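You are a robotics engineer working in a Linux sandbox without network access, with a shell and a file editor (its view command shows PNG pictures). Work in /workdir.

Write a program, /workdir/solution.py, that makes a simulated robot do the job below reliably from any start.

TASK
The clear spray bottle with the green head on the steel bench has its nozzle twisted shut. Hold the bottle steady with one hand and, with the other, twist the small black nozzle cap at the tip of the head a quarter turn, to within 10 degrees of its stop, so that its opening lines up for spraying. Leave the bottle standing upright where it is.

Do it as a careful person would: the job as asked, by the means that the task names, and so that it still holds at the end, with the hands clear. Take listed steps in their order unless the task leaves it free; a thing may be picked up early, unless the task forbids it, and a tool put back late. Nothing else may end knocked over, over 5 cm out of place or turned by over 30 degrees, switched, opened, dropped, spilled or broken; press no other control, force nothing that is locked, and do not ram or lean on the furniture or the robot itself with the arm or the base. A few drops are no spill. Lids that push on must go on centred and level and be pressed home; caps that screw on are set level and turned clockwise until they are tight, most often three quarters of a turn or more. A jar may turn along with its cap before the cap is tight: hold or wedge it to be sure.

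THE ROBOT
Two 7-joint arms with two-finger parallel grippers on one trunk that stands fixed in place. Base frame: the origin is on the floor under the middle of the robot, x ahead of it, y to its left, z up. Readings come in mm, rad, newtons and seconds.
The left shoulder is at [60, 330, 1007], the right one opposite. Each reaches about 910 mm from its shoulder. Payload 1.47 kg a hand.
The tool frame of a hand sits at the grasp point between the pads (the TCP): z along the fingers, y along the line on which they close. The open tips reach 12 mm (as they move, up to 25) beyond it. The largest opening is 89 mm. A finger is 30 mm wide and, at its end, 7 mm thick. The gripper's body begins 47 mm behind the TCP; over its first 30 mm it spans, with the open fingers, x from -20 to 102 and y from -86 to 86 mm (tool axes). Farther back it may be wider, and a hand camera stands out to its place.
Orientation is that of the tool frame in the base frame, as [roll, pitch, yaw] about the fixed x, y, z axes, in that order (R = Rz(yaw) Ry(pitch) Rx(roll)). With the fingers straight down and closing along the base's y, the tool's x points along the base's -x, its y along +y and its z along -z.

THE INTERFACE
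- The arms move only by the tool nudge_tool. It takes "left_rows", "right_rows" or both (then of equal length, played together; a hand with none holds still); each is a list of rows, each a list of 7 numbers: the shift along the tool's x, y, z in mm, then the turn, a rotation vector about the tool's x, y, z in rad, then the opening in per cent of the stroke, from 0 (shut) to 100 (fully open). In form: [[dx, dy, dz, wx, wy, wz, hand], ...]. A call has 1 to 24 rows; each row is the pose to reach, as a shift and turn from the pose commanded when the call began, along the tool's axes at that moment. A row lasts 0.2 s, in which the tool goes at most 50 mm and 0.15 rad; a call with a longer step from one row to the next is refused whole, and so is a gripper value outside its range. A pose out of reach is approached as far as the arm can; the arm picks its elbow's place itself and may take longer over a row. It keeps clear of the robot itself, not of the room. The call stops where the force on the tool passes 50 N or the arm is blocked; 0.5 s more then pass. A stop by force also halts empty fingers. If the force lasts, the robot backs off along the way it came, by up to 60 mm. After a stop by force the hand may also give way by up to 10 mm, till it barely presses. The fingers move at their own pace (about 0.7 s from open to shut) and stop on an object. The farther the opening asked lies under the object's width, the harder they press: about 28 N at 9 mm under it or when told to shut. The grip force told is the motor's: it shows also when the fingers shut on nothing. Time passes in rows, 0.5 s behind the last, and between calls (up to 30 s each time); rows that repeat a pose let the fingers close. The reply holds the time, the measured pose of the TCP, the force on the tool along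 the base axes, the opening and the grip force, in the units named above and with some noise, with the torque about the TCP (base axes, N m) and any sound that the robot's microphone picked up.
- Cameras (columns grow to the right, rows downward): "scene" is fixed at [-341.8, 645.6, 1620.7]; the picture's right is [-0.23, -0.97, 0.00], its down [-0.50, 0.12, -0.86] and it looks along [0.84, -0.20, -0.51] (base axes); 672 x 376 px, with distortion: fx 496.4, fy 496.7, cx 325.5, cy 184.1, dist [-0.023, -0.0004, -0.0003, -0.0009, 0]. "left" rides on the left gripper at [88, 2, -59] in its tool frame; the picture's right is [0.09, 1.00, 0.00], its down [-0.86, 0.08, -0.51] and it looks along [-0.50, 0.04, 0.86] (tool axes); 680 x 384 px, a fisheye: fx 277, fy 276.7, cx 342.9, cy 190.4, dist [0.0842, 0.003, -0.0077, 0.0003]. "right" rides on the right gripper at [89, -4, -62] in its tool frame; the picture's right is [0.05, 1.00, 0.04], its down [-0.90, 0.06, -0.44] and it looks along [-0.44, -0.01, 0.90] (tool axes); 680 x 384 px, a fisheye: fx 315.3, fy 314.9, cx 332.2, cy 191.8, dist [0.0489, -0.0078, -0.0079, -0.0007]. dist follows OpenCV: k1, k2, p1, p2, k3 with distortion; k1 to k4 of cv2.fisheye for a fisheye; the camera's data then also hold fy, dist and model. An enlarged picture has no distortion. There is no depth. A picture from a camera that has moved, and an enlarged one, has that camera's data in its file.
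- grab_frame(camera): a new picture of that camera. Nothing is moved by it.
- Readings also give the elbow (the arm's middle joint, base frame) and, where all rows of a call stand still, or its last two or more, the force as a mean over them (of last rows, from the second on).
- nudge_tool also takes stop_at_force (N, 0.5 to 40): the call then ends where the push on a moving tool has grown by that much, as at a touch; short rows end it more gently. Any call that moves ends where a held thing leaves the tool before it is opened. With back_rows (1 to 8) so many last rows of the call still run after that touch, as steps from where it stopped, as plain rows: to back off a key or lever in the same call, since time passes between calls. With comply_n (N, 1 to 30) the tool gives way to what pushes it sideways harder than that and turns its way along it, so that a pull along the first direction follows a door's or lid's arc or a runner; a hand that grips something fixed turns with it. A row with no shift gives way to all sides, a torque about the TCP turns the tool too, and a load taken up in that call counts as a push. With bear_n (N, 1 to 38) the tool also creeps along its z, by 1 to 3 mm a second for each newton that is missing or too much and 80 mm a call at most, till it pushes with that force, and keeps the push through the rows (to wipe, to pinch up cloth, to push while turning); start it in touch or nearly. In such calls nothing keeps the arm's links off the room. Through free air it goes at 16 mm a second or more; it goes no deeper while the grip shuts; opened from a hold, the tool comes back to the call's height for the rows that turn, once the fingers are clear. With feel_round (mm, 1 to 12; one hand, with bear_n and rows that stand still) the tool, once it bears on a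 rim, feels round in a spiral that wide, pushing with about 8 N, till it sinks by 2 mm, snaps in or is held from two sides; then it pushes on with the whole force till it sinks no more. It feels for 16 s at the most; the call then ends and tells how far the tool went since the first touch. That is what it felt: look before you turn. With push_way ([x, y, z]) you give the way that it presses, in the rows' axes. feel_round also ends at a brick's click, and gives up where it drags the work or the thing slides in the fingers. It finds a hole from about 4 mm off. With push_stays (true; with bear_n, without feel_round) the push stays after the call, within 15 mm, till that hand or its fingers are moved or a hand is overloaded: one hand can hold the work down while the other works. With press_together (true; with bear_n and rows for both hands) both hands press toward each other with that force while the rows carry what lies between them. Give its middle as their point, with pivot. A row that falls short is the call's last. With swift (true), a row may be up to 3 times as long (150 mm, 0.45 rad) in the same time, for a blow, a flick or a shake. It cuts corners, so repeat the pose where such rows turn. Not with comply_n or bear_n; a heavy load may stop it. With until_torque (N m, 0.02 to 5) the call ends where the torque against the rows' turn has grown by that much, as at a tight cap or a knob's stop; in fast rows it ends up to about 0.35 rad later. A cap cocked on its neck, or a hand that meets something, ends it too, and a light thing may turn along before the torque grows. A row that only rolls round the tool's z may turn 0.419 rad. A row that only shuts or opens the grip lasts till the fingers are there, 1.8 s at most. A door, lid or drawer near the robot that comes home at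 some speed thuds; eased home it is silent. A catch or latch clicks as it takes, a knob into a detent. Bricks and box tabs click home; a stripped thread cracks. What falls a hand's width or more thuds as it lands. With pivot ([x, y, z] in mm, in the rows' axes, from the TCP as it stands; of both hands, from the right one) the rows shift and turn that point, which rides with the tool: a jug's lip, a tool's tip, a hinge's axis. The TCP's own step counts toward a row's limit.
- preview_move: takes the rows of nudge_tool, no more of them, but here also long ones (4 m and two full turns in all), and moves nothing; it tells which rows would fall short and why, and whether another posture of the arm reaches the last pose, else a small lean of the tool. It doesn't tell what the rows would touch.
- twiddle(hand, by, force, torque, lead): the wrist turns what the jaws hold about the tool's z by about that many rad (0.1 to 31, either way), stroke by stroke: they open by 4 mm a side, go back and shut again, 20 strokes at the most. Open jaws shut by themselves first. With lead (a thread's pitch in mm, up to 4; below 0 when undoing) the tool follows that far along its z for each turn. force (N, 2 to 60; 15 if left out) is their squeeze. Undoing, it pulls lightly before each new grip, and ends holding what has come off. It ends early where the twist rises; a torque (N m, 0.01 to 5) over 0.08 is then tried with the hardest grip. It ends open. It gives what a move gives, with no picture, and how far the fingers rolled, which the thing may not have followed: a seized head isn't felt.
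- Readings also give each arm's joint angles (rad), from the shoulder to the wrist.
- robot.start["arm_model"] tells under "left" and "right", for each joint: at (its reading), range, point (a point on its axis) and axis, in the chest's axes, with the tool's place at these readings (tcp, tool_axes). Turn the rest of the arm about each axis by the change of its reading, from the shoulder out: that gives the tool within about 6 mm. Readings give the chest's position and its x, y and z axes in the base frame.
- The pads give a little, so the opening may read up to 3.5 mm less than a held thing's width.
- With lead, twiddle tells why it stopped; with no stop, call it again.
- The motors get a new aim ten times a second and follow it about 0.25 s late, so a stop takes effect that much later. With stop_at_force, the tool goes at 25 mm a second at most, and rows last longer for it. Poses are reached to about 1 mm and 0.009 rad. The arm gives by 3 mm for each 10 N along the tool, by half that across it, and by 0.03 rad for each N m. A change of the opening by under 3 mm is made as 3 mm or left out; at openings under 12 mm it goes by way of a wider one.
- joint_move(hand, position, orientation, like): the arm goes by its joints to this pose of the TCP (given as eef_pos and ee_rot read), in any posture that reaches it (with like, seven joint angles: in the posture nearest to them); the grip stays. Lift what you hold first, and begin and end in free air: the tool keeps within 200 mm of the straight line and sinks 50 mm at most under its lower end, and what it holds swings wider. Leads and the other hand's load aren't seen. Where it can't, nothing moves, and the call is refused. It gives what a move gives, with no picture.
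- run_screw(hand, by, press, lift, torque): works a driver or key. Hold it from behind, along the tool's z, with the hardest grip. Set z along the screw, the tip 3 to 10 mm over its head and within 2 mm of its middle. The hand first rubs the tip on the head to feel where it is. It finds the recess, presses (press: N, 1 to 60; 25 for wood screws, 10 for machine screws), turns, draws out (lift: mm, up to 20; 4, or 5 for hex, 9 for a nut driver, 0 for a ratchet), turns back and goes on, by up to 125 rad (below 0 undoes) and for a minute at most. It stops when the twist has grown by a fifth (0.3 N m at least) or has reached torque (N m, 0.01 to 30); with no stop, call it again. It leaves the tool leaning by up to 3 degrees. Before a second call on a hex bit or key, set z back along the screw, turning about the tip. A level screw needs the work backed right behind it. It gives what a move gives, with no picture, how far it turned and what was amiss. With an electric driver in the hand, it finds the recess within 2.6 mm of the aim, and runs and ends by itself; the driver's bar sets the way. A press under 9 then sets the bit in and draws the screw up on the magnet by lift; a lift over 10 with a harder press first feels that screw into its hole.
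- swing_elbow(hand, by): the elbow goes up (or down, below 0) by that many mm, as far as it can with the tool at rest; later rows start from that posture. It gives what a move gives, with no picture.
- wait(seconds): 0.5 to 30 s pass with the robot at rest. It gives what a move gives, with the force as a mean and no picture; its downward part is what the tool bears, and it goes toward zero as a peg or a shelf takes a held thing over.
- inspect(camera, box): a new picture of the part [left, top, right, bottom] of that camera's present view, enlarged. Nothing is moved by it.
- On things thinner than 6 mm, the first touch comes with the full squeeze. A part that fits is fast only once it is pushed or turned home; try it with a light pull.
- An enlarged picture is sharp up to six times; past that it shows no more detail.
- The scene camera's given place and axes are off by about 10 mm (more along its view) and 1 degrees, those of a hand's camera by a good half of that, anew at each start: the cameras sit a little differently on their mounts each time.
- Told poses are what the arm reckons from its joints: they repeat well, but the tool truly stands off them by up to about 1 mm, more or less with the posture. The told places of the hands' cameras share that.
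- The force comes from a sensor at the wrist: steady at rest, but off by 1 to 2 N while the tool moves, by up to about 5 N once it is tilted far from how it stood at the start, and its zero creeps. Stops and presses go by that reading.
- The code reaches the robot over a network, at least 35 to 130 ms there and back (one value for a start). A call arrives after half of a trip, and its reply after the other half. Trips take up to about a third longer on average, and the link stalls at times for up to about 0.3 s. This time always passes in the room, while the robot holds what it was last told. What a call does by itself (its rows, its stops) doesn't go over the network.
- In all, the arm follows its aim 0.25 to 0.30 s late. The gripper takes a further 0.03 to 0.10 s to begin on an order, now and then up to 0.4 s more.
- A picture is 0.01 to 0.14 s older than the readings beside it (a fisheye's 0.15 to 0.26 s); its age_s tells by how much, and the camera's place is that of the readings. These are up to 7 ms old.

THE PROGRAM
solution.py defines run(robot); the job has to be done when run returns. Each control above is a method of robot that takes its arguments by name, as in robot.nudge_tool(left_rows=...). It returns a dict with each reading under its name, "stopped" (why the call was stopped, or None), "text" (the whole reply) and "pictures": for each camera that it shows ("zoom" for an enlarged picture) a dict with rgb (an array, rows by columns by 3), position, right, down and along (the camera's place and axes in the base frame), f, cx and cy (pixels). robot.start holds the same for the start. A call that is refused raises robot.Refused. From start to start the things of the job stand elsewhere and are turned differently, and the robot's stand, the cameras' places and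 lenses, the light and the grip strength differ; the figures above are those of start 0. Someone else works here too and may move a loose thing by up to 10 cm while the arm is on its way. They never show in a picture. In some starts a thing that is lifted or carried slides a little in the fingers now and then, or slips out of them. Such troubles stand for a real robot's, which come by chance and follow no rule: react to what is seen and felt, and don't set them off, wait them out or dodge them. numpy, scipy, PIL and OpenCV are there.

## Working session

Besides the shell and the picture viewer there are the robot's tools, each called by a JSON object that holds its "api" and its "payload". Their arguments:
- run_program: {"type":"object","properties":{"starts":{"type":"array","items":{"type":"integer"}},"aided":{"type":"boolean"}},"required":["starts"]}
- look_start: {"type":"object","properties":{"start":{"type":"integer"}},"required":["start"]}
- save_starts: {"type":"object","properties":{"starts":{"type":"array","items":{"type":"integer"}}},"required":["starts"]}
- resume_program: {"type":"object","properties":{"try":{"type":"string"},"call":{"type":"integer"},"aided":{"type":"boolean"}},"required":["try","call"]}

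Start 0 reads:
time_s: 0.0
left_eef_pos: [207.8, 243.5, 1319.7]
left_ee_rot: [3.141, 0.0, -3.141]
left_contact_force: [0.0, 0.0, 0.0]
left_wrist_torque: [0.0, 0.0, 0.0]
left_opening: 88.8
left_gripper_force: 0.1
left_joint angles: [0.935, -0.576, -0.141, 1.41, -0.105, 2.3, -2.395]
left_elbow: [-2.9, 428.0, 1280.9]
right_eef_pos: [315.8, 54.3, 1200.5]
right_ee_rot: [-3.141, 0.0, -3.141]
right_contact_force: [0.0, 0.0, 0.0]
right_wrist_torque: [0.0, 0.0, 0.0]
right_opening: 88.8
right_gripper_force: 0.0
right_joint angles: [0.915, 0.054, 0.073, 1.297, -0.003, 1.791, -2.155]
right_elbow: [99.1, -274.1, 1297.0]
chest position: [0.2, 0.1, 1006.9]
chest axes: [[1.0, 0.0, 0.0], [0.0, 1.0, 0.0], [0.0, 0.0, 1.0]]
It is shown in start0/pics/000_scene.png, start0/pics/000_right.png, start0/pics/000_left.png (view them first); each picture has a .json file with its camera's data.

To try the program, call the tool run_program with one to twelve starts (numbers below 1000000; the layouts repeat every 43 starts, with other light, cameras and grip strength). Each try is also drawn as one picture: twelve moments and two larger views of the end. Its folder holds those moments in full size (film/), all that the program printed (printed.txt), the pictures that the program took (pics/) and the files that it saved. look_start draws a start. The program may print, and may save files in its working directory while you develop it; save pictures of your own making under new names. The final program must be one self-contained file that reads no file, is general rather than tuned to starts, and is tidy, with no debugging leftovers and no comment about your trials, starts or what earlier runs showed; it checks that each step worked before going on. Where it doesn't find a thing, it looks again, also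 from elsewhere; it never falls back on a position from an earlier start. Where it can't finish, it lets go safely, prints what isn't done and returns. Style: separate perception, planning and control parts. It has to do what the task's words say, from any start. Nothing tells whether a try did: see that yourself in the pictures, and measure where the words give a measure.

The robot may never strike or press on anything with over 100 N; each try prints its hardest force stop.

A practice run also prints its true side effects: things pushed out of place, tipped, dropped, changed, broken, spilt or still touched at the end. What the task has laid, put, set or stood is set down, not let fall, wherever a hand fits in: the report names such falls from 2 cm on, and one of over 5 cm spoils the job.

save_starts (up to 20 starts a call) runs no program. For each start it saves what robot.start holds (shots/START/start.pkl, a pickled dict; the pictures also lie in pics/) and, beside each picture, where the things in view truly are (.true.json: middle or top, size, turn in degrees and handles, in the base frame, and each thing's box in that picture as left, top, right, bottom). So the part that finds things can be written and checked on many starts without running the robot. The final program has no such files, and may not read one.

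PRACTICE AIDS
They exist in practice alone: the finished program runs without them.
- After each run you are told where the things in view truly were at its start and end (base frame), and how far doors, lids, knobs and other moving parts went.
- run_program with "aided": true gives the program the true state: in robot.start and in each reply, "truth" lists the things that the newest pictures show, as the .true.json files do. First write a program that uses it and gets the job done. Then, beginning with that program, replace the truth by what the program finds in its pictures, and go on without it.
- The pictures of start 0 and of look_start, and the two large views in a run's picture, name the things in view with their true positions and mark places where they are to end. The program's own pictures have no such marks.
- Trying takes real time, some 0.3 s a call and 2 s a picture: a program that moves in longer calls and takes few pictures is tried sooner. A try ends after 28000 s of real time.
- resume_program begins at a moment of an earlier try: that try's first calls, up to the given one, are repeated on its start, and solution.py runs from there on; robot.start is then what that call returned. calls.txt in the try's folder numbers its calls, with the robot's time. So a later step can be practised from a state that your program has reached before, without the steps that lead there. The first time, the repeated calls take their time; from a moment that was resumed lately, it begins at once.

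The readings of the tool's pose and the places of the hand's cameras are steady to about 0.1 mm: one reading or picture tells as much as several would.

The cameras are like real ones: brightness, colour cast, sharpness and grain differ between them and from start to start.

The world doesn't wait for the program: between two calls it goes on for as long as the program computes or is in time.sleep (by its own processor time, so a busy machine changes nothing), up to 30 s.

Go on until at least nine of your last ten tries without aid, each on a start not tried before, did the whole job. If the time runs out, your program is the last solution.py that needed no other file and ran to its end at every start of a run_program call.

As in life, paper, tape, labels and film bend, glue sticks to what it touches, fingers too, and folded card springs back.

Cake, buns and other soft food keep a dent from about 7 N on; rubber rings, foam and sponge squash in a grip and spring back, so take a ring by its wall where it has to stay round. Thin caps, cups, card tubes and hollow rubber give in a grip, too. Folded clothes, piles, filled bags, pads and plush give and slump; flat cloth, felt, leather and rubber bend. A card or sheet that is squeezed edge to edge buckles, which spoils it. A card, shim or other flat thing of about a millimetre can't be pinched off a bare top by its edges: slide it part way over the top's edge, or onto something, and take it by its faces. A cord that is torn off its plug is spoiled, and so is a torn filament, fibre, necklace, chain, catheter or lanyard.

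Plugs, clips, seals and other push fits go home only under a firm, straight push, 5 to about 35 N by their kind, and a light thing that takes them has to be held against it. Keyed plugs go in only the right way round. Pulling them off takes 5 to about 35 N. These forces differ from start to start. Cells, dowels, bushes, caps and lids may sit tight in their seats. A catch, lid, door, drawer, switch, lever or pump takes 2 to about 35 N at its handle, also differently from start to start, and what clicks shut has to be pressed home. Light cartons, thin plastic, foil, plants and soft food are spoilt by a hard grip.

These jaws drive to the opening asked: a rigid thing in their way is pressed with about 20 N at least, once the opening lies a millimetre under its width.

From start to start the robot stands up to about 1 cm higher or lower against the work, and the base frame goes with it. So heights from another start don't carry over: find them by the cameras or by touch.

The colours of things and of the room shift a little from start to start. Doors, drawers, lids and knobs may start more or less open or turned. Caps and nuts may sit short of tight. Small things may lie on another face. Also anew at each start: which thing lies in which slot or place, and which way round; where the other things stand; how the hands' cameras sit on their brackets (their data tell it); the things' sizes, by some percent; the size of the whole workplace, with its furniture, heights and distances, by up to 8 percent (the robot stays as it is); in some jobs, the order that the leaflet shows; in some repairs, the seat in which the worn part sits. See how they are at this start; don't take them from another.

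```bash
cd /workdir; ls -laR . | head -50; cat start0/pics/*.json; nproc; python3 -c "import cv2, numpy, scipy; print(cv2.__version__, numpy.__version__, scipy.__version__)"
```

```text
.:
total 16
drwxr-xr-x  4 agent agent 4096 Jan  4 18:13 .
drwxr-xr-x 22 root  root  4096 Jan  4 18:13 ..
drwxr-xr-x  2 agent agent 4096 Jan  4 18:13 pics
drwxr-xr-x  3 agent agent 4096 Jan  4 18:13 start0

./pics:
total 8
drwxr-xr-x 2 agent agent 4096 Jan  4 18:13 .
drwxr-xr-x 4 agent agent 4096 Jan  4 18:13 ..

./start0:
total 12
drwxr-xr-x 3 agent agent 4096 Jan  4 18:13 .
drwxr-xr-x 4 agent agent 4096 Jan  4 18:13 ..
drwxr-xr-x 2 agent agent 4096 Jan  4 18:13 pics

./start0/pics:
total 1028
drwxr-xr-x 2 agent agent   4096 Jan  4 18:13 .
drwxr-xr-x 3 agent agent   4096 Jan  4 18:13 ..
-rw-r--r-- 1 agent agent    272 Jan  1  1970 000_left.json
-rw-r--r-- 1 agent agent 370336 Jan  1  1970 000_left.png
-rw-r--r-- 1 agent agent    274 Jan  1  1970 000_right.json
-rw-r--r-- 1 agent agent 308502 Jan  1  1970 000_right.png
-rw-r--r-- 1 agent agent    276 Jan  1  1970 000_scene.json
-rw-r--r-- 1 agent agent 345608 Jan  1  1970 000_scene.png
{"position": [119.1, 246.0, 1379.4], "right": [-0.0929, 0.9957, -0.0053], "down": [0.8579, 0.0828, 0.5071], "along": [0.5053, 0.0426, -0.8619], "f": 277.0, "cx": 342.9, "cy": 190.4, "fy": 276.7, "dist": [0.0842, 0.003, -0.0077, 0.0003], "model": "fisheye", "age_s": 0.152}{"position": [225.9, 50.7, 1262.9], "right": [-0.0534, 0.9978, -0.0383], "down": [0.8953, 0.0649, 0.4405], "along": [0.442, -0.0108, -0.8969], "f": 315.3, "cx": 332.2, "cy": 191.8, "fy": 314.9, "dist": [0.0489, -0.0078, -0.0079, -0.0007], "model": "fisheye", "age_s": 0.203}{"position": [-341.8, 645.6, 1620.7], "right": [-0.2338, -0.9723, 0.0], "down": [-0.4962, 0.1193, -0.86], "along": [0.8361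, -0.2011, -0.5104], "f": 496.4, "cx": 325.5, "cy": 184.1, "fy": 496.7, "dist": [-0.023, -0.0004, -0.0003, -0.0009, 0], "model": "radial", "age_s": 0.101}2
4.12.0 2.3.5 1.16.1
```

View /workdir/start0/pics/000_scene.png

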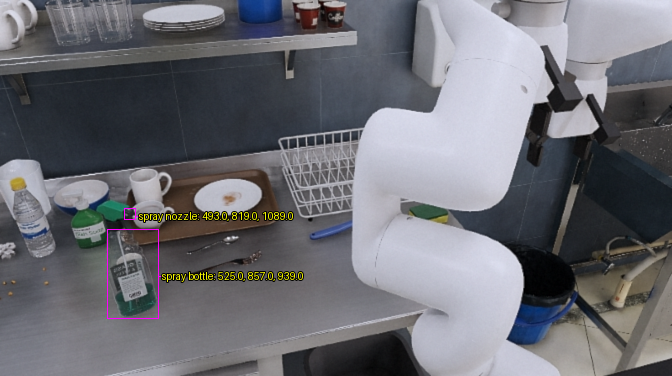

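View /workdir/start0/pics/000_right.png

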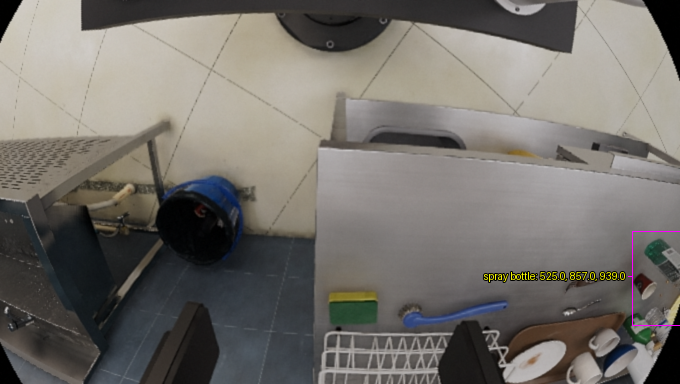

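View /workdir/start0/pics/000_left.png

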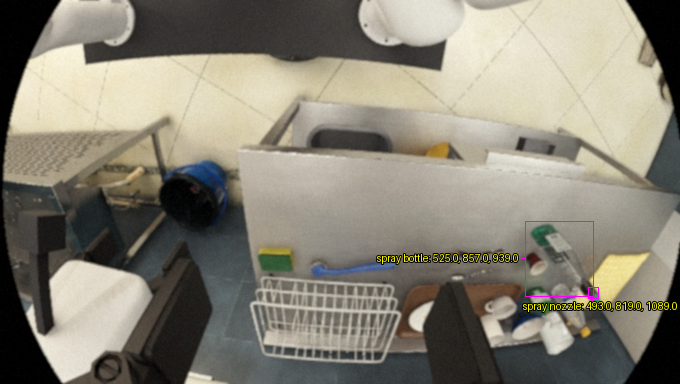

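{"api": "save_starts", "payload": {"starts": [0,1,2,3,4,5,6,7,8,9,10,11,12,13,14,15,16,17,18,19]}}

```text
shots/0: start.pkl, pics/000_scene.true.json, pics/000_right.true.json, pics/000_left.true.json
shots/1: start.pkl, pics/000_scene.true.json, pics/000_right.true.json, pics/000_left.true.json
shots/2: start.pkl, pics/000_scene.true.json, pics/000_right.true.json, pics/000_left.true.json
shots/3: start.pkl, pics/000_scene.true.json, pics/000_right.true.json, pics/000_left.true.json
shots/4: start.pkl, pics/000_scene.true.json, pics/000_right.true.json, pics/000_left.true.json
shots/5: start.pkl, pics/000_scene.true.json, pics/000_right.true.json, pics/000_left.true.json
shots/6: start.pkl, pics/000_scene.true.json, pics/000_right.true.json, pics/000_left.true.json
shots/7: start.pkl, pics/000_scene.true.json, pics/000_right.true.json, pics/000_left.true.json
shots/8: start.pkl, pics/000_scene.true.json, pics/000_right.true.json, pics/000_left.true.json
shots/9: start.pkl, pics/000_scene.true.json, pics/000_right.true.json, pics/000_left.true.json
shots/10: start.pkl, pics/000_scene.true.json, pics/000_right.true.json, pics/000_left.true.json
shots/11: start.pkl, pics/000_scene.true.json, pics/000_right.true.json, pics/000_left.true.json
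shots/12: start.pkl, pics/000_scene.true.json, pics/000_right.true.json, pics/000_left.true.json
shots/13: start.pkl, pics/000_scene.true.json, pics/000_right.true.json, pics/000_left.true.json
shots/14: start.pkl, pics/000_scene.true.json, pics/000_right.true.json, pics/000_left.true.json
shots/15: start.pkl, pics/000_scene.true.json, pics/000_right.true.json, pics/000_left.true.json
shots/16: start.pkl, pics/000_scene.true.json, pics/000_right.true.json, pics/000_left.true.json
shots/17: start.pkl, pics/000_scene.true.json, pics/000_right.true.json, pics/000_left.true.json
shots/18: start.pkl, pics/000_scene.true.json, pics/000_right.true.json, pics/000_left.true.json
shots/19: start.pkl, pics/000_scene.true.json, pics/000_right.true.json, pics/000_left.true.json
```

{"api": "look_start", "payload": {"start": 1}}

```text
time_s: 0.0
left_eef_pos: [269.3, 173.4, 1303.8]
left_ee_rot: [-3.14, 0.0, -3.142]
left_contact_force: [0.0, 0.0, 0.0]
left_wrist_torque: [0.0, 0.0, 0.0]
left_opening: 88.8
left_gripper_force: 0.0
left_joint angles: [0.932, -0.387, -0.162, 1.372, -0.072, 2.15, -2.402]
left_elbow: [29.1, 385.9, 1297.9]
right_eef_pos: [386.8, -57.3, 1191.8]
right_ee_rot: [3.141, 0.0, -3.14]
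right_contact_force: [0.0, 0.0, 0.0]
right_wrist_torque: [0.0, 0.0, 0.0]
right_opening: 88.8
right_gripper_force: 0.1
right_joint angles: [0.614, -0.093, 0.073, 1.492, 0.007, 1.742, -2.454]
right_elbow: [78.1, -311.9, 1304.0]
chest position: [-0.1, -0.0, 1006.8]
chest axes: [[1.0, 0.0003, 0.0], [-0.0003, 1.0, 0.0], [0.0, 0.0, 1.0]]
pictures: runs/002_start1/pics/000_scene.png, runs/002_start1/pics/000_right.png, runs/002_start1/pics/000_left.png
```

```bash
cd /workdir; cat shots/0/pics/000_scene.true.json; echo; ls shots/0 shots/0/pics; python3 -c "
import pickle,json
d=pickle.load(open('shots/0/start.pkl','rb'))
for k,v in d.items():
    if k!='pictures': print(k,':',v)
print({k:(v if k!='rgb' else v.shape) for k,v in d['pictures']['left'].items()})
"
```

```text
{"time_s": 0.0, "things": [{"name": "spray bottle", "centre": [525.0, 857.0, 939.0], "size": [82.0, 45.0, 239.0], "yaw": 106.0, "tilt": 0, "foot_top_z": [819.0, 1058.0], "box": [107, 229, 158, 318]}, {"name": "spray nozzle", "centre": [493.0, 819.0, 1089.0], "handles": [[492.0, 819.0, 1089.0]], "moves": "turns", "axis": [0.65, 0.76, 0.0], "pivot": [493.0, 820.0, 1089.0], "now": 0.0, "shut_open": [0.0, 90.0], "box": [124, 208, 135, 219]}]}
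shots/0:
pics
start.pkl

shots/0/pics:
000_left.json
000_left.png
000_left.true.json
000_right.json
000_right.png
000_right.true.json
000_scene.json
000_scene.png
000_scene.true.json
stopped : None
text : time_s: 0.0
left_eef_pos: [207.8, 243.5, 1319.7]
left_ee_rot: [3.141, 0.0, -3.141]
left_contact_force: [0.0, 0.0, 0.0]
left_wrist_torque: [0.0, 0.0, 0.0]
left_opening: 88.8
left_gripper_force: 0.1
left_joint angles: [0.935, -0.576, -0.141, 1.41, -0.105, 2.3, -2.395]
left_elbow: [-2.9, 428.0, 1280.9]
right_eef_pos: [315.8, 54.3, 1200.5]
right_ee_rot: [-3.141, 0.0, -3.141]
right_contact_force: [0.0, 0.0, 0.0]
right_wrist_torque: [0.0, 0.0, 0.0]
right_opening: 88.8
right_gripper_force: 0.0
right_joint angles: [0.915, 0.054, 0.073, 1.297, -0.003, 1.791, -2.155]
right_elbow: [99.1, -274.1, 1297.0]
chest position: [0.2, 0.1, 1006.9]
chest axes: [[1.0, 0.0, 0.0], [0.0, 1.0, 0.0], [0.0, 0.0, 1.0]]
time_s : 0.0
left_eef_pos : [207.8, 243.5, 1319.7]
left_ee_rot : [3.141, 0.0, -3.141]
left_contact_force : [0.0, 0.0, 0.0]
left_wrist_torque : [0.0, 0.0, 0.0]
left_opening : 88.8
left_gripper_force : 0.1
left_joint angles : [0.935, -0.576, -0.141, 1.41, -0.105, 2.3, -2.395]
left_elbow : [-2.9, 428.0, 1280.9]
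right_eef_pos : [315.8, 54.3, 1200.5]
right_ee_rot : [-3.141, 0.0, -3.141]
right_contact_force : [0.0, 0.0, 0.0]
right_wrist_torque : [0.0, 0.0, 0.0]
right_opening : 88.8
right_gripper_force : 0.0
right_joint angles : [0.915, 0.054, 0.073, 1.297, -0.003, 1.791, -2.155]
right_elbow : [99.1, -274.1, 1297.0]
chest position : [0.2, 0.1, 1006.9]
chest axes : [[1.0, 0.0, 0.0], [0.0, 1.0, 0.0], [0.0, 0.0, 1.0]]
arm_model : {'left': {'at': [0.93602, -0.57683, -0.14137, 1.4111, -0.10437, 2.30034, -2.39389], 'range': [[-3.05433, 3.05433], [-2.02458, 2.05949], [-3.05433, 3.05433], [-0.05236, 3.15905], [-3.05433, 3.05433], [-1.65806, 3.10669], [-3.05433, 3.05433]], 'point': [[60.0, 330.0, 0.0], [60.0, 330.0, 0.0], [-34.8, 458.7, 245.6], [-3.0, 428.0, 273.9], [152.0, 295.0, 559.7], [152.0, 295.0, 559.7], [207.8, 243.4, 462.6]], 'axis': [[0.0, 0.0, -1.0], [0.8052, 0.593, 0.0], [0.3234, -0.4391, -0.8382], [0.7271, 0.6822, -0.0769], [-0.5464, 0.5073, -0.6664], [0.6798, 0.7334, 0.0008], [-0.0004, -0.0007, 1.0]], 'slides': [False, False, False, False, False, False, False], 'tcp': [207.8, 243.5, 312.8], 'tool_axes': [[-1.0, -0.0002, -0.0004], [-0.0002, 1.0, 0.0007], [0.0004, 0.0007, -1.0]]}, 'right': {'at': [0.91385, 0.05393, 0.07383, 1.29661, -0.00419, 1.79088, -2.15531], 'range': [[-3.05433, 3.05433], [-2.02458, 2.05949], [-3.05433, 3.05433], [-0.05236, 3.15905], [-3.05433, 3.05433], [-1.65806, 3.10669], [-3.05433, 3.05433]], 'point': [[60.0, -330.0, 0.0], [60.0, -330.0, 0.0], [69.7, -317.5, 292.6], [98.5, -273.7, 289.7], [273.8, -9.2, 440.2], [273.8, -9.2, 440.2], [315.7, 54.2, 343.2]], 'axis': [[0.0, 0.0, 1.0], [-0.7918, 0.6108, 0.0], [0.033, 0.0427, 0.9985], [-0.8346, 0.5508, 0.004], [0.5382, 0.814, 0.2185], [-0.8341, 0.5516, -0.0001], [0.0003, 0.0002, -1.0]], 'slides': [False, False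, False, False, False, False, False], 'tcp': [315.8, 54.2, 193.4], 'tool_axes': [[-1.0, -0.0002, -0.0003], [-0.0002, 1.0, 0.0002], [0.0003, 0.0002, -1.0]]}}
{'position': array([ 119.1,  246. , 1379.4]), 'right': array([-0.0929,  0.9957, -0.0053]), 'down': array([0.8579, 0.0828, 0.5071]), 'along': array([ 0.5053,  0.0426, -0.8619]), 'f': 277.0, 'cx': 342.9, 'cy': 190.4, 'fy': 276.7, 'dist': array([ 0.0842,  0.003 , -0.0077,  0.0003]), 'model': 'fisheye', 'age_s': 0.152, 'rgb': (384, 680, 3)}
```

{"api": "save_starts", "payload": {"starts": [20,21,22,23,24,25,26,27,28,29,30,31,32,33,34,35,36,37,38,39]}}

```text
shots/20: start.pkl, pics/000_scene.true.json, pics/000_right.true.json, pics/000_left.true.json
shots/21: start.pkl, pics/000_scene.true.json, pics/000_right.true.json, pics/000_left.true.json
shots/22: start.pkl, pics/000_scene.true.json, pics/000_right.true.json, pics/000_left.true.json
shots/23: start.pkl, pics/000_scene.true.json, pics/000_right.true.json, pics/000_left.true.json
shots/24: start.pkl, pics/000_scene.true.json, pics/000_right.true.json, pics/000_left.true.json
shots/25: start.pkl, pics/000_scene.true.json, pics/000_right.true.json, pics/000_left.true.json
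shots/26: start.pkl, pics/000_scene.true.json, pics/000_right.true.json, pics/000_left.true.json
shots/27: start.pkl, pics/000_scene.true.json, pics/000_right.true.json, pics/000_left.true.json
shots/28: start.pkl, pics/000_scene.true.json, pics/000_right.true.json, pics/000_left.true.json
shots/29: start.pkl, pics/000_scene.true.json, pics/000_right.true.json, pics/000_left.true.json
shots/30: start.pkl, pics/000_scene.true.json, pics/000_right.true.json, pics/000_left.true.json
shots/31: start.pkl, pics/000_scene.true.json, pics/000_right.true.json, pics/000_left.true.json
shots/32: start.pkl, pics/000_scene.true.json, pics/000_right.true.json, pics/000_left.true.json
shots/33: start.pkl, pics/000_scene.true.json, pics/000_right.true.json, pics/000_left.true.json
shots/34: start.pkl, pics/000_scene.true.json, pics/000_right.true.json, pics/000_left.true.json
shots/35: start.pkl, pics/000_scene.true.json, pics/000_right.true.json, pics/000_left.true.json
shots/36: start.pkl, pics/000_scene.true.json, pics/000_right.true.json, pics/000_left.true.json
shots/37: start.pkl, pics/000_scene.true.json, pics/000_right.true.json, pics/000_left.true.json
shots/38: start.pkl, pics/000_scene.true.json, pics/000_right.true.json, pics/000_left.true.json
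shots/39: start.pkl, pics/000_scene.true.json, pics/000_right.true.json, pics/000_left.true.json
```

{"api": "save_starts", "payload": {"starts": [40,41,42,43,44,45,46,47,48,49,50,51,52,53,54,55,56,57,58,59]}}

```text
shots/40: start.pkl, pics/000_scene.true.json, pics/000_right.true.json, pics/000_left.true.json
shots/41: start.pkl, pics/000_scene.true.json, pics/000_right.true.json, pics/000_left.true.json
shots/42: start.pkl, pics/000_scene.true.json, pics/000_right.true.json, pics/000_left.true.json
shots/43: start.pkl, pics/000_scene.true.json, pics/000_right.true.json, pics/000_left.true.json
shots/44: start.pkl, pics/000_scene.true.json, pics/000_right.true.json, pics/000_left.true.json
shots/45: start.pkl, pics/000_scene.true.json, pics/000_right.true.json, pics/000_left.true.json
shots/46: start.pkl, pics/000_scene.true.json, pics/000_right.true.json, pics/000_left.true.json
shots/47: start.pkl, pics/000_scene.true.json, pics/000_right.true.json, pics/000_left.true.json
shots/48: start.pkl, pics/000_scene.true.json, pics/000_right.true.json, pics/000_left.true.json
shots/49: start.pkl, pics/000_scene.true.json, pics/000_right.true.json, pics/000_left.true.json
shots/50: start.pkl, pics/000_scene.true.json, pics/000_right.true.json, pics/000_left.true.json
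shots/51: start.pkl, pics/000_scene.true.json, pics/000_right.true.json, pics/000_left.true.json
shots/52: start.pkl, pics/000_scene.true.json, pics/000_right.true.json, pics/000_left.true.json
shots/53: start.pkl, pics/000_scene.true.json, pics/000_right.true.json, pics/000_left.true.json
shots/54: start.pkl, pics/000_scene.true.json, pics/000_right.true.json, pics/000_left.true.json
shots/55: start.pkl, pics/000_scene.true.json, pics/000_right.true.json, pics/000_left.true.json
shots/56: start.pkl, pics/000_scene.true.json, pics/000_right.true.json, pics/000_left.true.json
shots/57: start.pkl, pics/000_scene.true.json, pics/000_right.true.json, pics/000_left.true.json
shots/58: start.pkl, pics/000_scene.true.json, pics/000_right.true.json, pics/000_left.true.json
shots/59: start.pkl, pics/000_scene.true.json, pics/000_right.true.json, pics/000_left.true.json
```

```bash
cd /workdir; cat > tab.py <<'E'
import json,pickle,numpy as np,sys,os
for s in sorted(int(x) for x in os.listdir('shots')):
    d=pickle.load(open(f'shots/{s}/start.pkl','rb'))
    T={};seen=''
    for c in ['scene','left','right']:
        for t in json.load(open(f'shots/{s}/pics/000_{c}.true.json'))['things']:
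            T[t['name']]=t; seen+=c[0]+t['name'][6]+' '
    b=T.get('spray bottle');n=T.get('spray nozzle')
    o=f"{s:3d} "
    if b: o+=f"{b['centre']} {b['size']} yaw {b['yaw']} z {b['foot_top_z']}"
    if n and b:
        a=-np.array(n['axis']); o+=f" nz {n['centre'][2]-b['foot_top_z'][0]} r {np.hypot(*(np.array(n['centre'])-b['centre'])[:2]):.1f} dir {np.degrees(np.arctan2(a[1],a[0])):.0f} now {n['now']} {n['shut_open']}"
    print(o,seen,d['pictures']['scene']['position'], [k for k in T if 'spray' not in k])
E
python3 tab.py
```

```text
  0 [525.0, 857.0, 939.0] [82.0, 45.0, 239.0] yaw 106.0 z [819.0, 1058.0] nz 270.0 r 49.7 dir -131 now 0.0 [0.0, 90.0] sb sn lb ln rb rn  [-341.8  645.6 1620.7] []
  1 [748.0, 137.0, 931.0] [82.0, 45.0, 237.0] yaw 14.0 z [813.0, 1050.0] nz 267.0 r 49.6 dir 138 now 0.0 [0.0, 90.0] sb sn st sh lb ln lt lh rb rn rt rh  [ 739.5 -572.  1309.5] []
  2 [564.0, 130.0, 1020.0] [90.0, 49.0, 261.0] yaw 21.0 z [890.0, 1150.0] nz 294.0 r 53.8 dir 145 now 0.0 [0.0, 90.0] sb sn st sh lb ln lt lh rb rn rt rh  [ 1025.2 -1440.7  2264.3] []
  3 [793.0, 24.0, 925.0] [81.0, 44.0, 235.0] yaw 52.0 z [807.0, 1042.0] nz 265.0 r 49.2 dir 176 now 0.0 [0.0, 90.0] sb sn st lb ln lt rb rn rt  [ 291.9  474.  1692.2] []Traceback (most recent call last):
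  File "/workdir/tab.py", line 7, in <module>
    T[t['name']]=t; seen+=c[0]+t['name'][6]+' '
                               ~~~~~~~~~^^^
IndexError: string index out of range
```

```bash
cd /workdir; sed -i "s/t\['name'\]\[6\]/t['name'].split()[-1][0]/" tab.py; python3 tab.py; cat shots/1/pics/000_left.true.json
```

```text
  0 [525.0, 857.0, 939.0] [82.0, 45.0, 239.0] yaw 106.0 z [819.0, 1058.0] nz 270.0 r 49.7 dir -131 now 0.0 [0.0, 90.0] sb sn lb ln rb rn  [-341.8  645.6 1620.7] []
  1 [748.0, 137.0, 931.0] [82.0, 45.0, 237.0] yaw 14.0 z [813.0, 1050.0] nz 267.0 r 49.6 dir 138 now 0.0 [0.0, 90.0] sb sn st sh lb ln lt lh rb rn rt rh  [ 739.5 -572.  1309.5] []
  2 [564.0, 130.0, 1020.0] [90.0, 49.0, 261.0] yaw 21.0 z [890.0, 1150.0] nz 294.0 r 53.8 dir 145 now 0.0 [0.0, 90.0] sb sn st sh lb ln lt lh rb rn rt rh  [ 1025.2 -1440.7  2264.3] []
  3 [793.0, 24.0, 925.0] [81.0, 44.0, 235.0] yaw 52.0 z [807.0, 1042.0] nz 265.0 r 49.2 dir 176 now 0.0 [0.0, 90.0] sb sn st lb ln lt rb rn rt  [ 291.9  474.  1692.2] []
  4 [469.0, -321.0, 931.0] [81.0, 45.0, 236.0] yaw -82.0 z [813.0, 1049.0] nz 267.0 r 48.9 dir 41 now 0.0 [0.0, 90.0] sb sn sh st sb ss sc lb ln lh lt lb ls lc rb rn rh rt rb rs rc  [1226.7 -218.6 1737.9] ['dryer start button', 'sponge', 'clean paper cup']
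  5 [792.0, -59.0, 913.0] [80.0, 44.0, 234.0] yaw -14.0 z [796.0, 1029.0] nz 264.0 r 48.1 dir 110 now 0.0 [0.0, 90.0] sb sn lb ln rb rn  [ 403.8 -858.5 1855.5] []
  6 [824.0, -81.0, 938.0] [83.0, 45.0, 240.0] yaw 57.0 z [818.0, 1058.0] nz 271.0 r 50.0 dir -179 now 0.0 [0.0, 90.0] sb sn lb ln rb rn  [ 172.3  376.9 1635.8] []
  7 [781.0, 124.0, 917.0] [80.0, 44.0, 232.0] yaw -43.0 z [801.0, 1033.0] nz 263.0 r 48.7 dir 81 now 0.0 [0.0, 90.0] sb sn lb ln rb rn  [   2.6 -597.  1902.9] []
  8 [559.0, -30.0, 1041.0] [92.0, 50.0, 266.0] yaw -8.0 z [908.0, 1175.0] nz 301.0 r 55.5 dir 116 now 0.0 [0.0, 90.0] sb sn sh st lb ln lh lt rb rn rh rt  [ 588.6  891.  1769. ] []
  9 [681.0, 43.0, 936.0] [82.0, 45.0, 239.0] yaw 39.0 z [817.0, 1055.0] nz 269.0 r 49.3 dir 162 now 0.0 [0.0, 90.0] sb sn st sh lb ln lt lh rb rn rt rh  [ 385.3  663.7 1521.4] []
 10 [588.0, -73.0, 1035.0] [91.0, 50.0, 265.0] yaw 66.0 z [903.0, 1167.0] nz 299.0 r 54.7 dir -170 now 0.0 [0.0, 90.0] sb sn st sh lb ln lt lh rb rn rt rh  [-608.4 1431.7 2038.3] []
 11 [547.0, -91.0, 920.0] [80.0, 44.0, 233.0] yaw -25.0 z [804.0, 1037.0] nz 263.0 r 48.7 dir 99 now 0.0 [0.0, 90.0] sb sn st sh lb ln lt lh rb rn rt rh  [ 986.3  493.5 1727.8] []
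 12 [705.0, -199.0, 908.0] [79.0, 43.0, 230.0] yaw -16.0 z [794.0, 1023.0] nz 259.0 r 48.4 dir 108 now 0.0 [0.0, 90.0] sb sn sh st lb ln lh lt rb rn rh rt  [ 337.4 -922.5 1850.6] []
 13 [654.0, -106.0, 918.0] [80.0, 44.0, 231.0] yaw 27.0 z [803.0, 1034.0] nz 261.0 r 47.9 dir 151 now 0.0 [0.0, 90.0] sb sn st sh lb ln lt lh rb rn rt rh  [ 400.2  557.1 1504.5] []
 14 [823.0, 41.0, 931.0] [82.0, 45.0, 239.0] yaw 55.0 z [812.0, 1050.0] nz 269.0 r 50.0 dir 179 now 0.0 [0.0, 90.0] sb sn lb ln rb rn  [ 271.1  588.6 1606.6] []
 15 [755.0, 68.0, 1042.0] [91.0, 50.0, 263.0] yaw 95.0 z [911.0, 1174.0] nz 297.0 r 54.7 dir -141 now 0.0 [0.0, 90.0] sb sn lb ln rb rn  [ 865.1  535.3 1711. ] []
 16 [582.0, 18.0, 914.0] [81.0, 44.0, 234.0] yaw 100.0 z [797.0, 1031.0] nz 265.0 r 48.1 dir -136 now 0.0 [0.0, 90.0] sb sn sh lb ln lh rb rn rh  [ 467.5  660.1 1908.1] []
 17 [388.0, -176.0, 1013.0] [89.0, 49.0, 259.0] yaw 10.0 z [883.0, 1143.0] nz 293.0 r 53.0 dir 134 now 0.0 [0.0, 90.0] sb sn sh st lb ln lh lt rb rn rh rt  [ 586.7 1463.7 2290. ] []
 18 [764.0, 51.0, 1038.0] [90.0, 49.0, 261.0] yaw -24.0 z [908.0, 1169.0] nz 294.0 r 53.8 dir 100 now 0.0 [0.0, 90.0] sb sn lb ln rb rn  [ 370.3 -608.6 1629.7] []
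 19 [703.0, -166.0, 928.0] [82.0, 45.0, 237.0] yaw -52.0 z [809.0, 1047.0] nz 269.0 r 48.4 dir 71 now 0.0 [0.0, 90.0] sb sn st sh lb ln lt lh rb rn rt rh  [ 127.8 -589.3 1614.6] []
 20 [680.0, 14.0, 1045.0] [90.0, 50.0, 263.0] yaw 58.0 z [914.0, 1177.0] nz 297.0 r 55.0 dir -178 now 0.0 [0.0, 90.0] sb sn st sh lb ln lt lh rb rn rt rh  [ 130.4  641.1 1523.1] []
 21 [786.0, -15.0, 919.0] [80.0, 44.0, 231.0] yaw 10.0 z [803.0, 1034.0] nz 261.0 r 48.1 dir 134 now 0.0 [0.0, 90.0] sb sn lb ln rb rn  [ 257.7  618.1 1522.6] []
 22 [812.0, 40.0, 1005.0] [89.0, 49.0, 257.0] yaw 78.0 z [876.0, 1133.0] nz 291.0 r 52.9 dir -158 now 0.0 [0.0, 90.0] sb sn lb ln rb rn  [  59.7  651.4 1350. ] []
 23 [769.0, 76.0, 948.0] [83.0, 45.0, 240.0] yaw -60.0 z [828.0, 1068.0] nz 271.0 r 49.2 dir 64 now 0.0 [0.0, 90.0] sb sn lb ln rb rn  [1368.1  750.9 1443.8] []
 24 [663.0, -219.0, 909.0] [79.0, 43.0, 229.0] yaw 20.0 z [795.0, 1024.0] nz 259.0 r 48.0 dir 144 now 0.0 [0.0, 90.0] sb sn st sh lb ln lt lh rb rn rt rh  [ 496.5  409.8 1564.5] []
 25 [634.0, -121.0, 1050.0] [92.0, 50.0, 266.0] yaw 34.0 z [917.0, 1183.0] nz 300.0 r 55.2 dir 158 now 0.0 [0.0, 90.0] sb sn st sh lb ln lt lh rb rn rt rh  [ 587.9  951.8 1578.8] []
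 26 [731.0, 69.0, 923.0] [81.0, 44.0, 234.0] yaw -18.0 z [805.0, 1040.0] nz 265.0 r 48.8 dir 106 now 0.0 [0.0, 90.0] sb sn lb ln rb rn  [1034.6  831.8 1675.3] []
 27 [819.0, -35.0, 903.0] [79.0, 43.0, 228.0] yaw -36.0 z [788.0, 1017.0] nz 258.0 r 48.0 dir 88 now 0.0 [0.0, 90.0] sb sn lb ln rb rn  [ 133.3 -550.9 1518.2] []
 28 [694.0, -99.0, 1006.0] [87.0, 48.0, 254.0] yaw -53.0 z [879.0, 1133.0] nz 287.0 r 52.8 dir 71 now 0.0 [0.0, 90.0] sb sn sh st lb ln lh lt rb rn rh rt  [1109.2  226.6 1495.6] []
 29 [729.0, -137.0, 920.0] [80.0, 44.0, 233.0] yaw 89.0 z [803.0, 1036.0] nz 263.0 r 48.3 dir -147 now 0.0 [0.0, 90.0] sb sn st sh lb ln lt lh rb rn rt rh  [1681.6  462.9 1823.6] []
 30 [611.0, -127.0, 932.0] [81.0, 45.0, 236.0] yaw 87.0 z [815.0, 1050.0] nz 266.0 r 48.9 dir -149 now 0.0 [0.0, 90.0] sb sn st sh lb ln lt lh rb rn rt rh  [1271.2  481.5 1369.3] []
 31 [749.0, -25.0, 929.0] [81.0, 44.0, 234.0] yaw 75.0 z [812.0, 1046.0] nz 265.0 r 48.7 dir -161 now 0.0 [0.0, 90.0] sb sn st sh lb ln lt lh rb rn rt rh  [-268.6  768.  2114.8] []
 32 [697.0, 17.0, 1037.0] [90.0, 50.0, 262.0] yaw -17.0 z [906.0, 1168.0] nz 296.0 r 53.8 dir 108 now 0.0 [0.0, 90.0] sb sn sh st lb ln lh lt rb rn rh rt  [1028.2 1185.4 1997.6] []
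 33 [727.0, -24.0, 1046.0] [91.0, 50.0, 265.0] yaw 37.0 z [913.0, 1178.0] nz 299.0 r 55.0 dir 161 now 0.0 [0.0, 90.0] sb sn st sh lb ln lt lh rb rn rt rh  [ 203.4  631.6 1538.1] []
 34 [699.0, -94.0, 902.0] [79.0, 44.0, 231.0] yaw 2.0 z [786.0, 1017.0] nz 261.0 r 48.0 dir 126 now 0.0 [0.0, 90.0] sb sn sh st lb ln lh lt rb rn rh rt  [ 617.8  511.5 1527.5] []
 35 [741.0, 159.0, 920.0] [80.0, 44.0, 233.0] yaw 80.0 z [804.0, 1037.0] nz 263.0 r 48.3 dir -157 now 0.0 [0.0, 90.0] sb sn lb ln rb rn  [  72.5  535.1 1613.3] []
 36 [589.0, -169.0, 915.0] [80.0, 44.0, 232.0] yaw 42.0 z [800.0, 1031.0] nz 261.0 r 47.5 dir 167 now 0.0 [0.0, 90.0] sb sn st sh lb ln lt lh rb rn rt rh  [ 154.7  432.1 1493.2] []
 37 [644.0, 81.0, 1032.0] [90.0, 50.0, 262.0] yaw 50.0 z [901.0, 1163.0] nz 296.0 r 54.3 dir 174 now 0.0 [0.0, 90.0] sb sn st sh lb ln lt lh rb rn rt rh  [ 885.6 -500.4 1386.9] []
 38 [656.0, -5.0, 1032.0] [91.0, 50.0, 263.0] yaw -12.0 z [901.0, 1164.0] nz 297.0 r 54.8 dir 112 now 0.0 [0.0, 90.0] sb sn st sh lb ln lt lh rb rn rt rh  [1104.4  841.6 1394.9] []
 39 [591.0, -136.0, 999.0] [88.0, 48.0, 255.0] yaw -58.0 z [872.0, 1126.0] nz 287.0 r 52.4 dir 66 now 0.0 [0.0, 90.0] sb sn sh st lb ln lh lt rb rn rh rt  [  85.7 -622.5 1570.8] []
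 40 [617.0, -158.0, 1028.0] [89.0, 49.0, 259.0] yaw 36.0 z [899.0, 1158.0] nz 292.0 r 54.1 dir 160 now 0.0 [0.0, 90.0] sb sn st sh lb ln lt lh rb rn rt rh  [ 416.7  565.5 1483.4] []
 41 [587.0, -13.0, 1012.0] [89.0, 49.0, 259.0] yaw 17.0 z [882.0, 1142.0] nz 293.0 r 54.0 dir 140 now 0.0 [0.0, 90.0] sb sn st sh lb ln lt lh rb rn rt rh  [  73.9 1148.7 2051.7] []
 42 [736.0, -74.0, 1033.0] [91.0, 50.0, 265.0] yaw -12.0 z [901.0, 1165.0] nz 298.0 r 54.8 dir 112 now 0.0 [0.0, 90.0] sb sn lb ln rb rn  [ 996.7 1586.1 2290.4] []
 43 [525.0, 857.0, 939.0] [82.0, 45.0, 239.0] yaw 106.0 z [819.0, 1058.0] nz 270.0 r 49.7 dir -131 now 0.0 [0.0, 90.0] sb sn lb ln rb rn  [-323.3  567.6 1724.6] []
 44 [748.0, 137.0, 931.0] [82.0, 45.0, 237.0] yaw 14.0 z [813.0, 1050.0] nz 267.0 r 49.6 dir 138 now 0.0 [0.0, 90.0] sb sn lb ln rb rn  [ 642.   753.1 1492.7] []
 45 [564.0, 130.0, 1020.0] [90.0, 49.0, 261.0] yaw 21.0 z [890.0, 1150.0] nz 294.0 r 53.8 dir 145 now 0.0 [0.0, 90.0] sb sn sh st lb ln lh lt rb rn rh rt  [ 683.3 -504.4 1463.8] []
 46 [793.0, 24.0, 925.0] [81.0, 44.0, 235.0] yaw 52.0 z [807.0, 1042.0] nz 265.0 r 49.2 dir 176 now 0.0 [0.0, 90.0] sb sn lb ln rb rn  [ 162.6  549.9 1597.8] []
 47 [469.0, -321.0, 931.0] [81.0, 45.0, 236.0] yaw -82.0 z [813.0, 1049.0] nz 267.0 r 48.9 dir 41 now 0.0 [0.0, 90.0] sb sn sh st lb ln lh lt rb rn rh rt  [-172.4 -588.  1478.5] []
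 48 [792.0, -59.0, 913.0] [80.0, 44.0, 234.0] yaw -14.0 z [796.0, 1029.0] nz 264.0 r 48.1 dir 110 now 0.0 [0.0, 90.0] sb sn lb ln rb rn  [1011.5  448.9 1469.5] []
 49 [824.0, -81.0, 938.0] [83.0, 45.0, 240.0] yaw 57.0 z [818.0, 1058.0] nz 271.0 r 50.0 dir -179 now 0.0 [0.0, 90.0] sb sn lb ln rb rn  [ 292.2  510.1 1660.2] []
 50 [781.0, 124.0, 917.0] [80.0, 44.0, 232.0] yaw -43.0 z [801.0, 1033.0] nz 263.0 r 48.7 dir 81 now 0.0 [0.0, 90.0] sb sn lb ln rb rn  [ 551.1 -561.3 1560.1] []
 51 [559.0, -30.0, 1041.0] [92.0, 50.0, 266.0] yaw -8.0 z [908.0, 1175.0] nz 301.0 r 55.5 dir 116 now 0.0 [0.0, 90.0] sb sn st sh lb ln lt lh rb rn rt rh  [ 781.1  542.9 1442.4] []
 52 [681.0, 43.0, 936.0] [82.0, 45.0, 239.0] yaw 39.0 z [817.0, 1055.0] nz 269.0 r 49.3 dir 162 now 0.0 [0.0, 90.0] sb sn st sh lb ln lt lh rb rn rt rh  [ 238.5  506.5 1634.9] []
 53 [588.0, -73.0, 1035.0] [91.0, 50.0, 265.0] yaw 66.0 z [903.0, 1167.0] nz 299.0 r 54.7 dir -170 now 0.0 [0.0, 90.0] sb sn st sh lb ln lt lh rb rn rt rh  [-357.7 1060.7 1778.6] []
 54 [547.0, -91.0, 920.0] [80.0, 44.0, 233.0] yaw -25.0 z [804.0, 1037.0] nz 263.0 r 48.7 dir 99 now 0.0 [0.0, 90.0] sb sn sh st lb ln lh lt rb rn rh rt  [ 206.1 -583.8 1552.8] []
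 55 [705.0, -199.0, 908.0] [79.0, 43.0, 230.0] yaw -16.0 z [794.0, 1023.0] nz 259.0 r 48.4 dir 108 now 0.0 [0.0, 90.0] sb sn st sh lb ln lt lh rb rn rt rh  [ 887.8  313.1 1507.6] []
 56 [654.0, -106.0, 918.0] [80.0, 44.0, 231.0] yaw 27.0 z [803.0, 1034.0] nz 261.0 r 47.9 dir 151 now 0.0 [0.0, 90.0] sb sn st sh lb ln lt lh rb rn rt rh  [ 621.7 -724.8 1357.1] []
 57 [823.0, 41.0, 931.0] [82.0, 45.0, 239.0] yaw 55.0 z [812.0, 1050.0] nz 269.0 r 50.0 dir 179 now 0.0 [0.0, 90.0] sb sn lb ln rb rn  [ 279.6  585.4 1656.6] []
 58 [755.0, 68.0, 1042.0] [91.0, 50.0, 263.0] yaw 95.0 z [911.0, 1174.0] nz 297.0 r 54.7 dir -141 now 0.0 [0.0, 90.0] sb sn lb ln rb rn  [1251.7   81.5 1383.7] []
 59 [582.0, 18.0, 914.0] [81.0, 44.0, 234.0] yaw 100.0 z [797.0, 1031.0] nz 265.0 r 48.1 dir -136 now 0.0 [0.0, 90.0] sb sn sh st lb ln lh lt rb rn rh rt  [-144.8 -800.  1384.5] []
{"time_s": 0.0, "things": [{"name": "spray bottle", "centre": [748.0, 137.0, 931.0], "size": [82.0, 45.0, 237.0], "yaw": 14.0, "tilt": 0, "foot_top_z": [813.0, 1050.0], "box": [338, 259, 360, 335]}, {"name": "spray nozzle", "centre": [711.0, 170.0, 1080.0], "handles": [[711.0, 170.0, 1080.0]], "moves": "turns", "axis": [0.74, -0.67, 0.0], "pivot": [711.0, 170.0, 1080.0], "now": 0.0, "shut_open": [0.0, 90.0], "box": [357, 346, 365, 356]}, {"name": "spray trigger", "centre": [724.0, 158.0, 1053.0], "handles": [[720.0, 162.0, 1043.0]], "moves": "turns", "axis": [-0.67, -0.74, 0.0], "pivot": [726.0, 156.0, 1071.0], "now": -0.0, "shut_open": [0.0, 20.0], "box": [351, 331, 360, 347]}, {"name": "spray head", "centre": [744.0, 140.0, 1060.0], "size": [59.0, 73.0, 57.0], "yaw": 14.0, "tilt": 0, "foot_top_z": [1031.0, 1088.0], "box": [331, 334, 362, 363]}]}
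```

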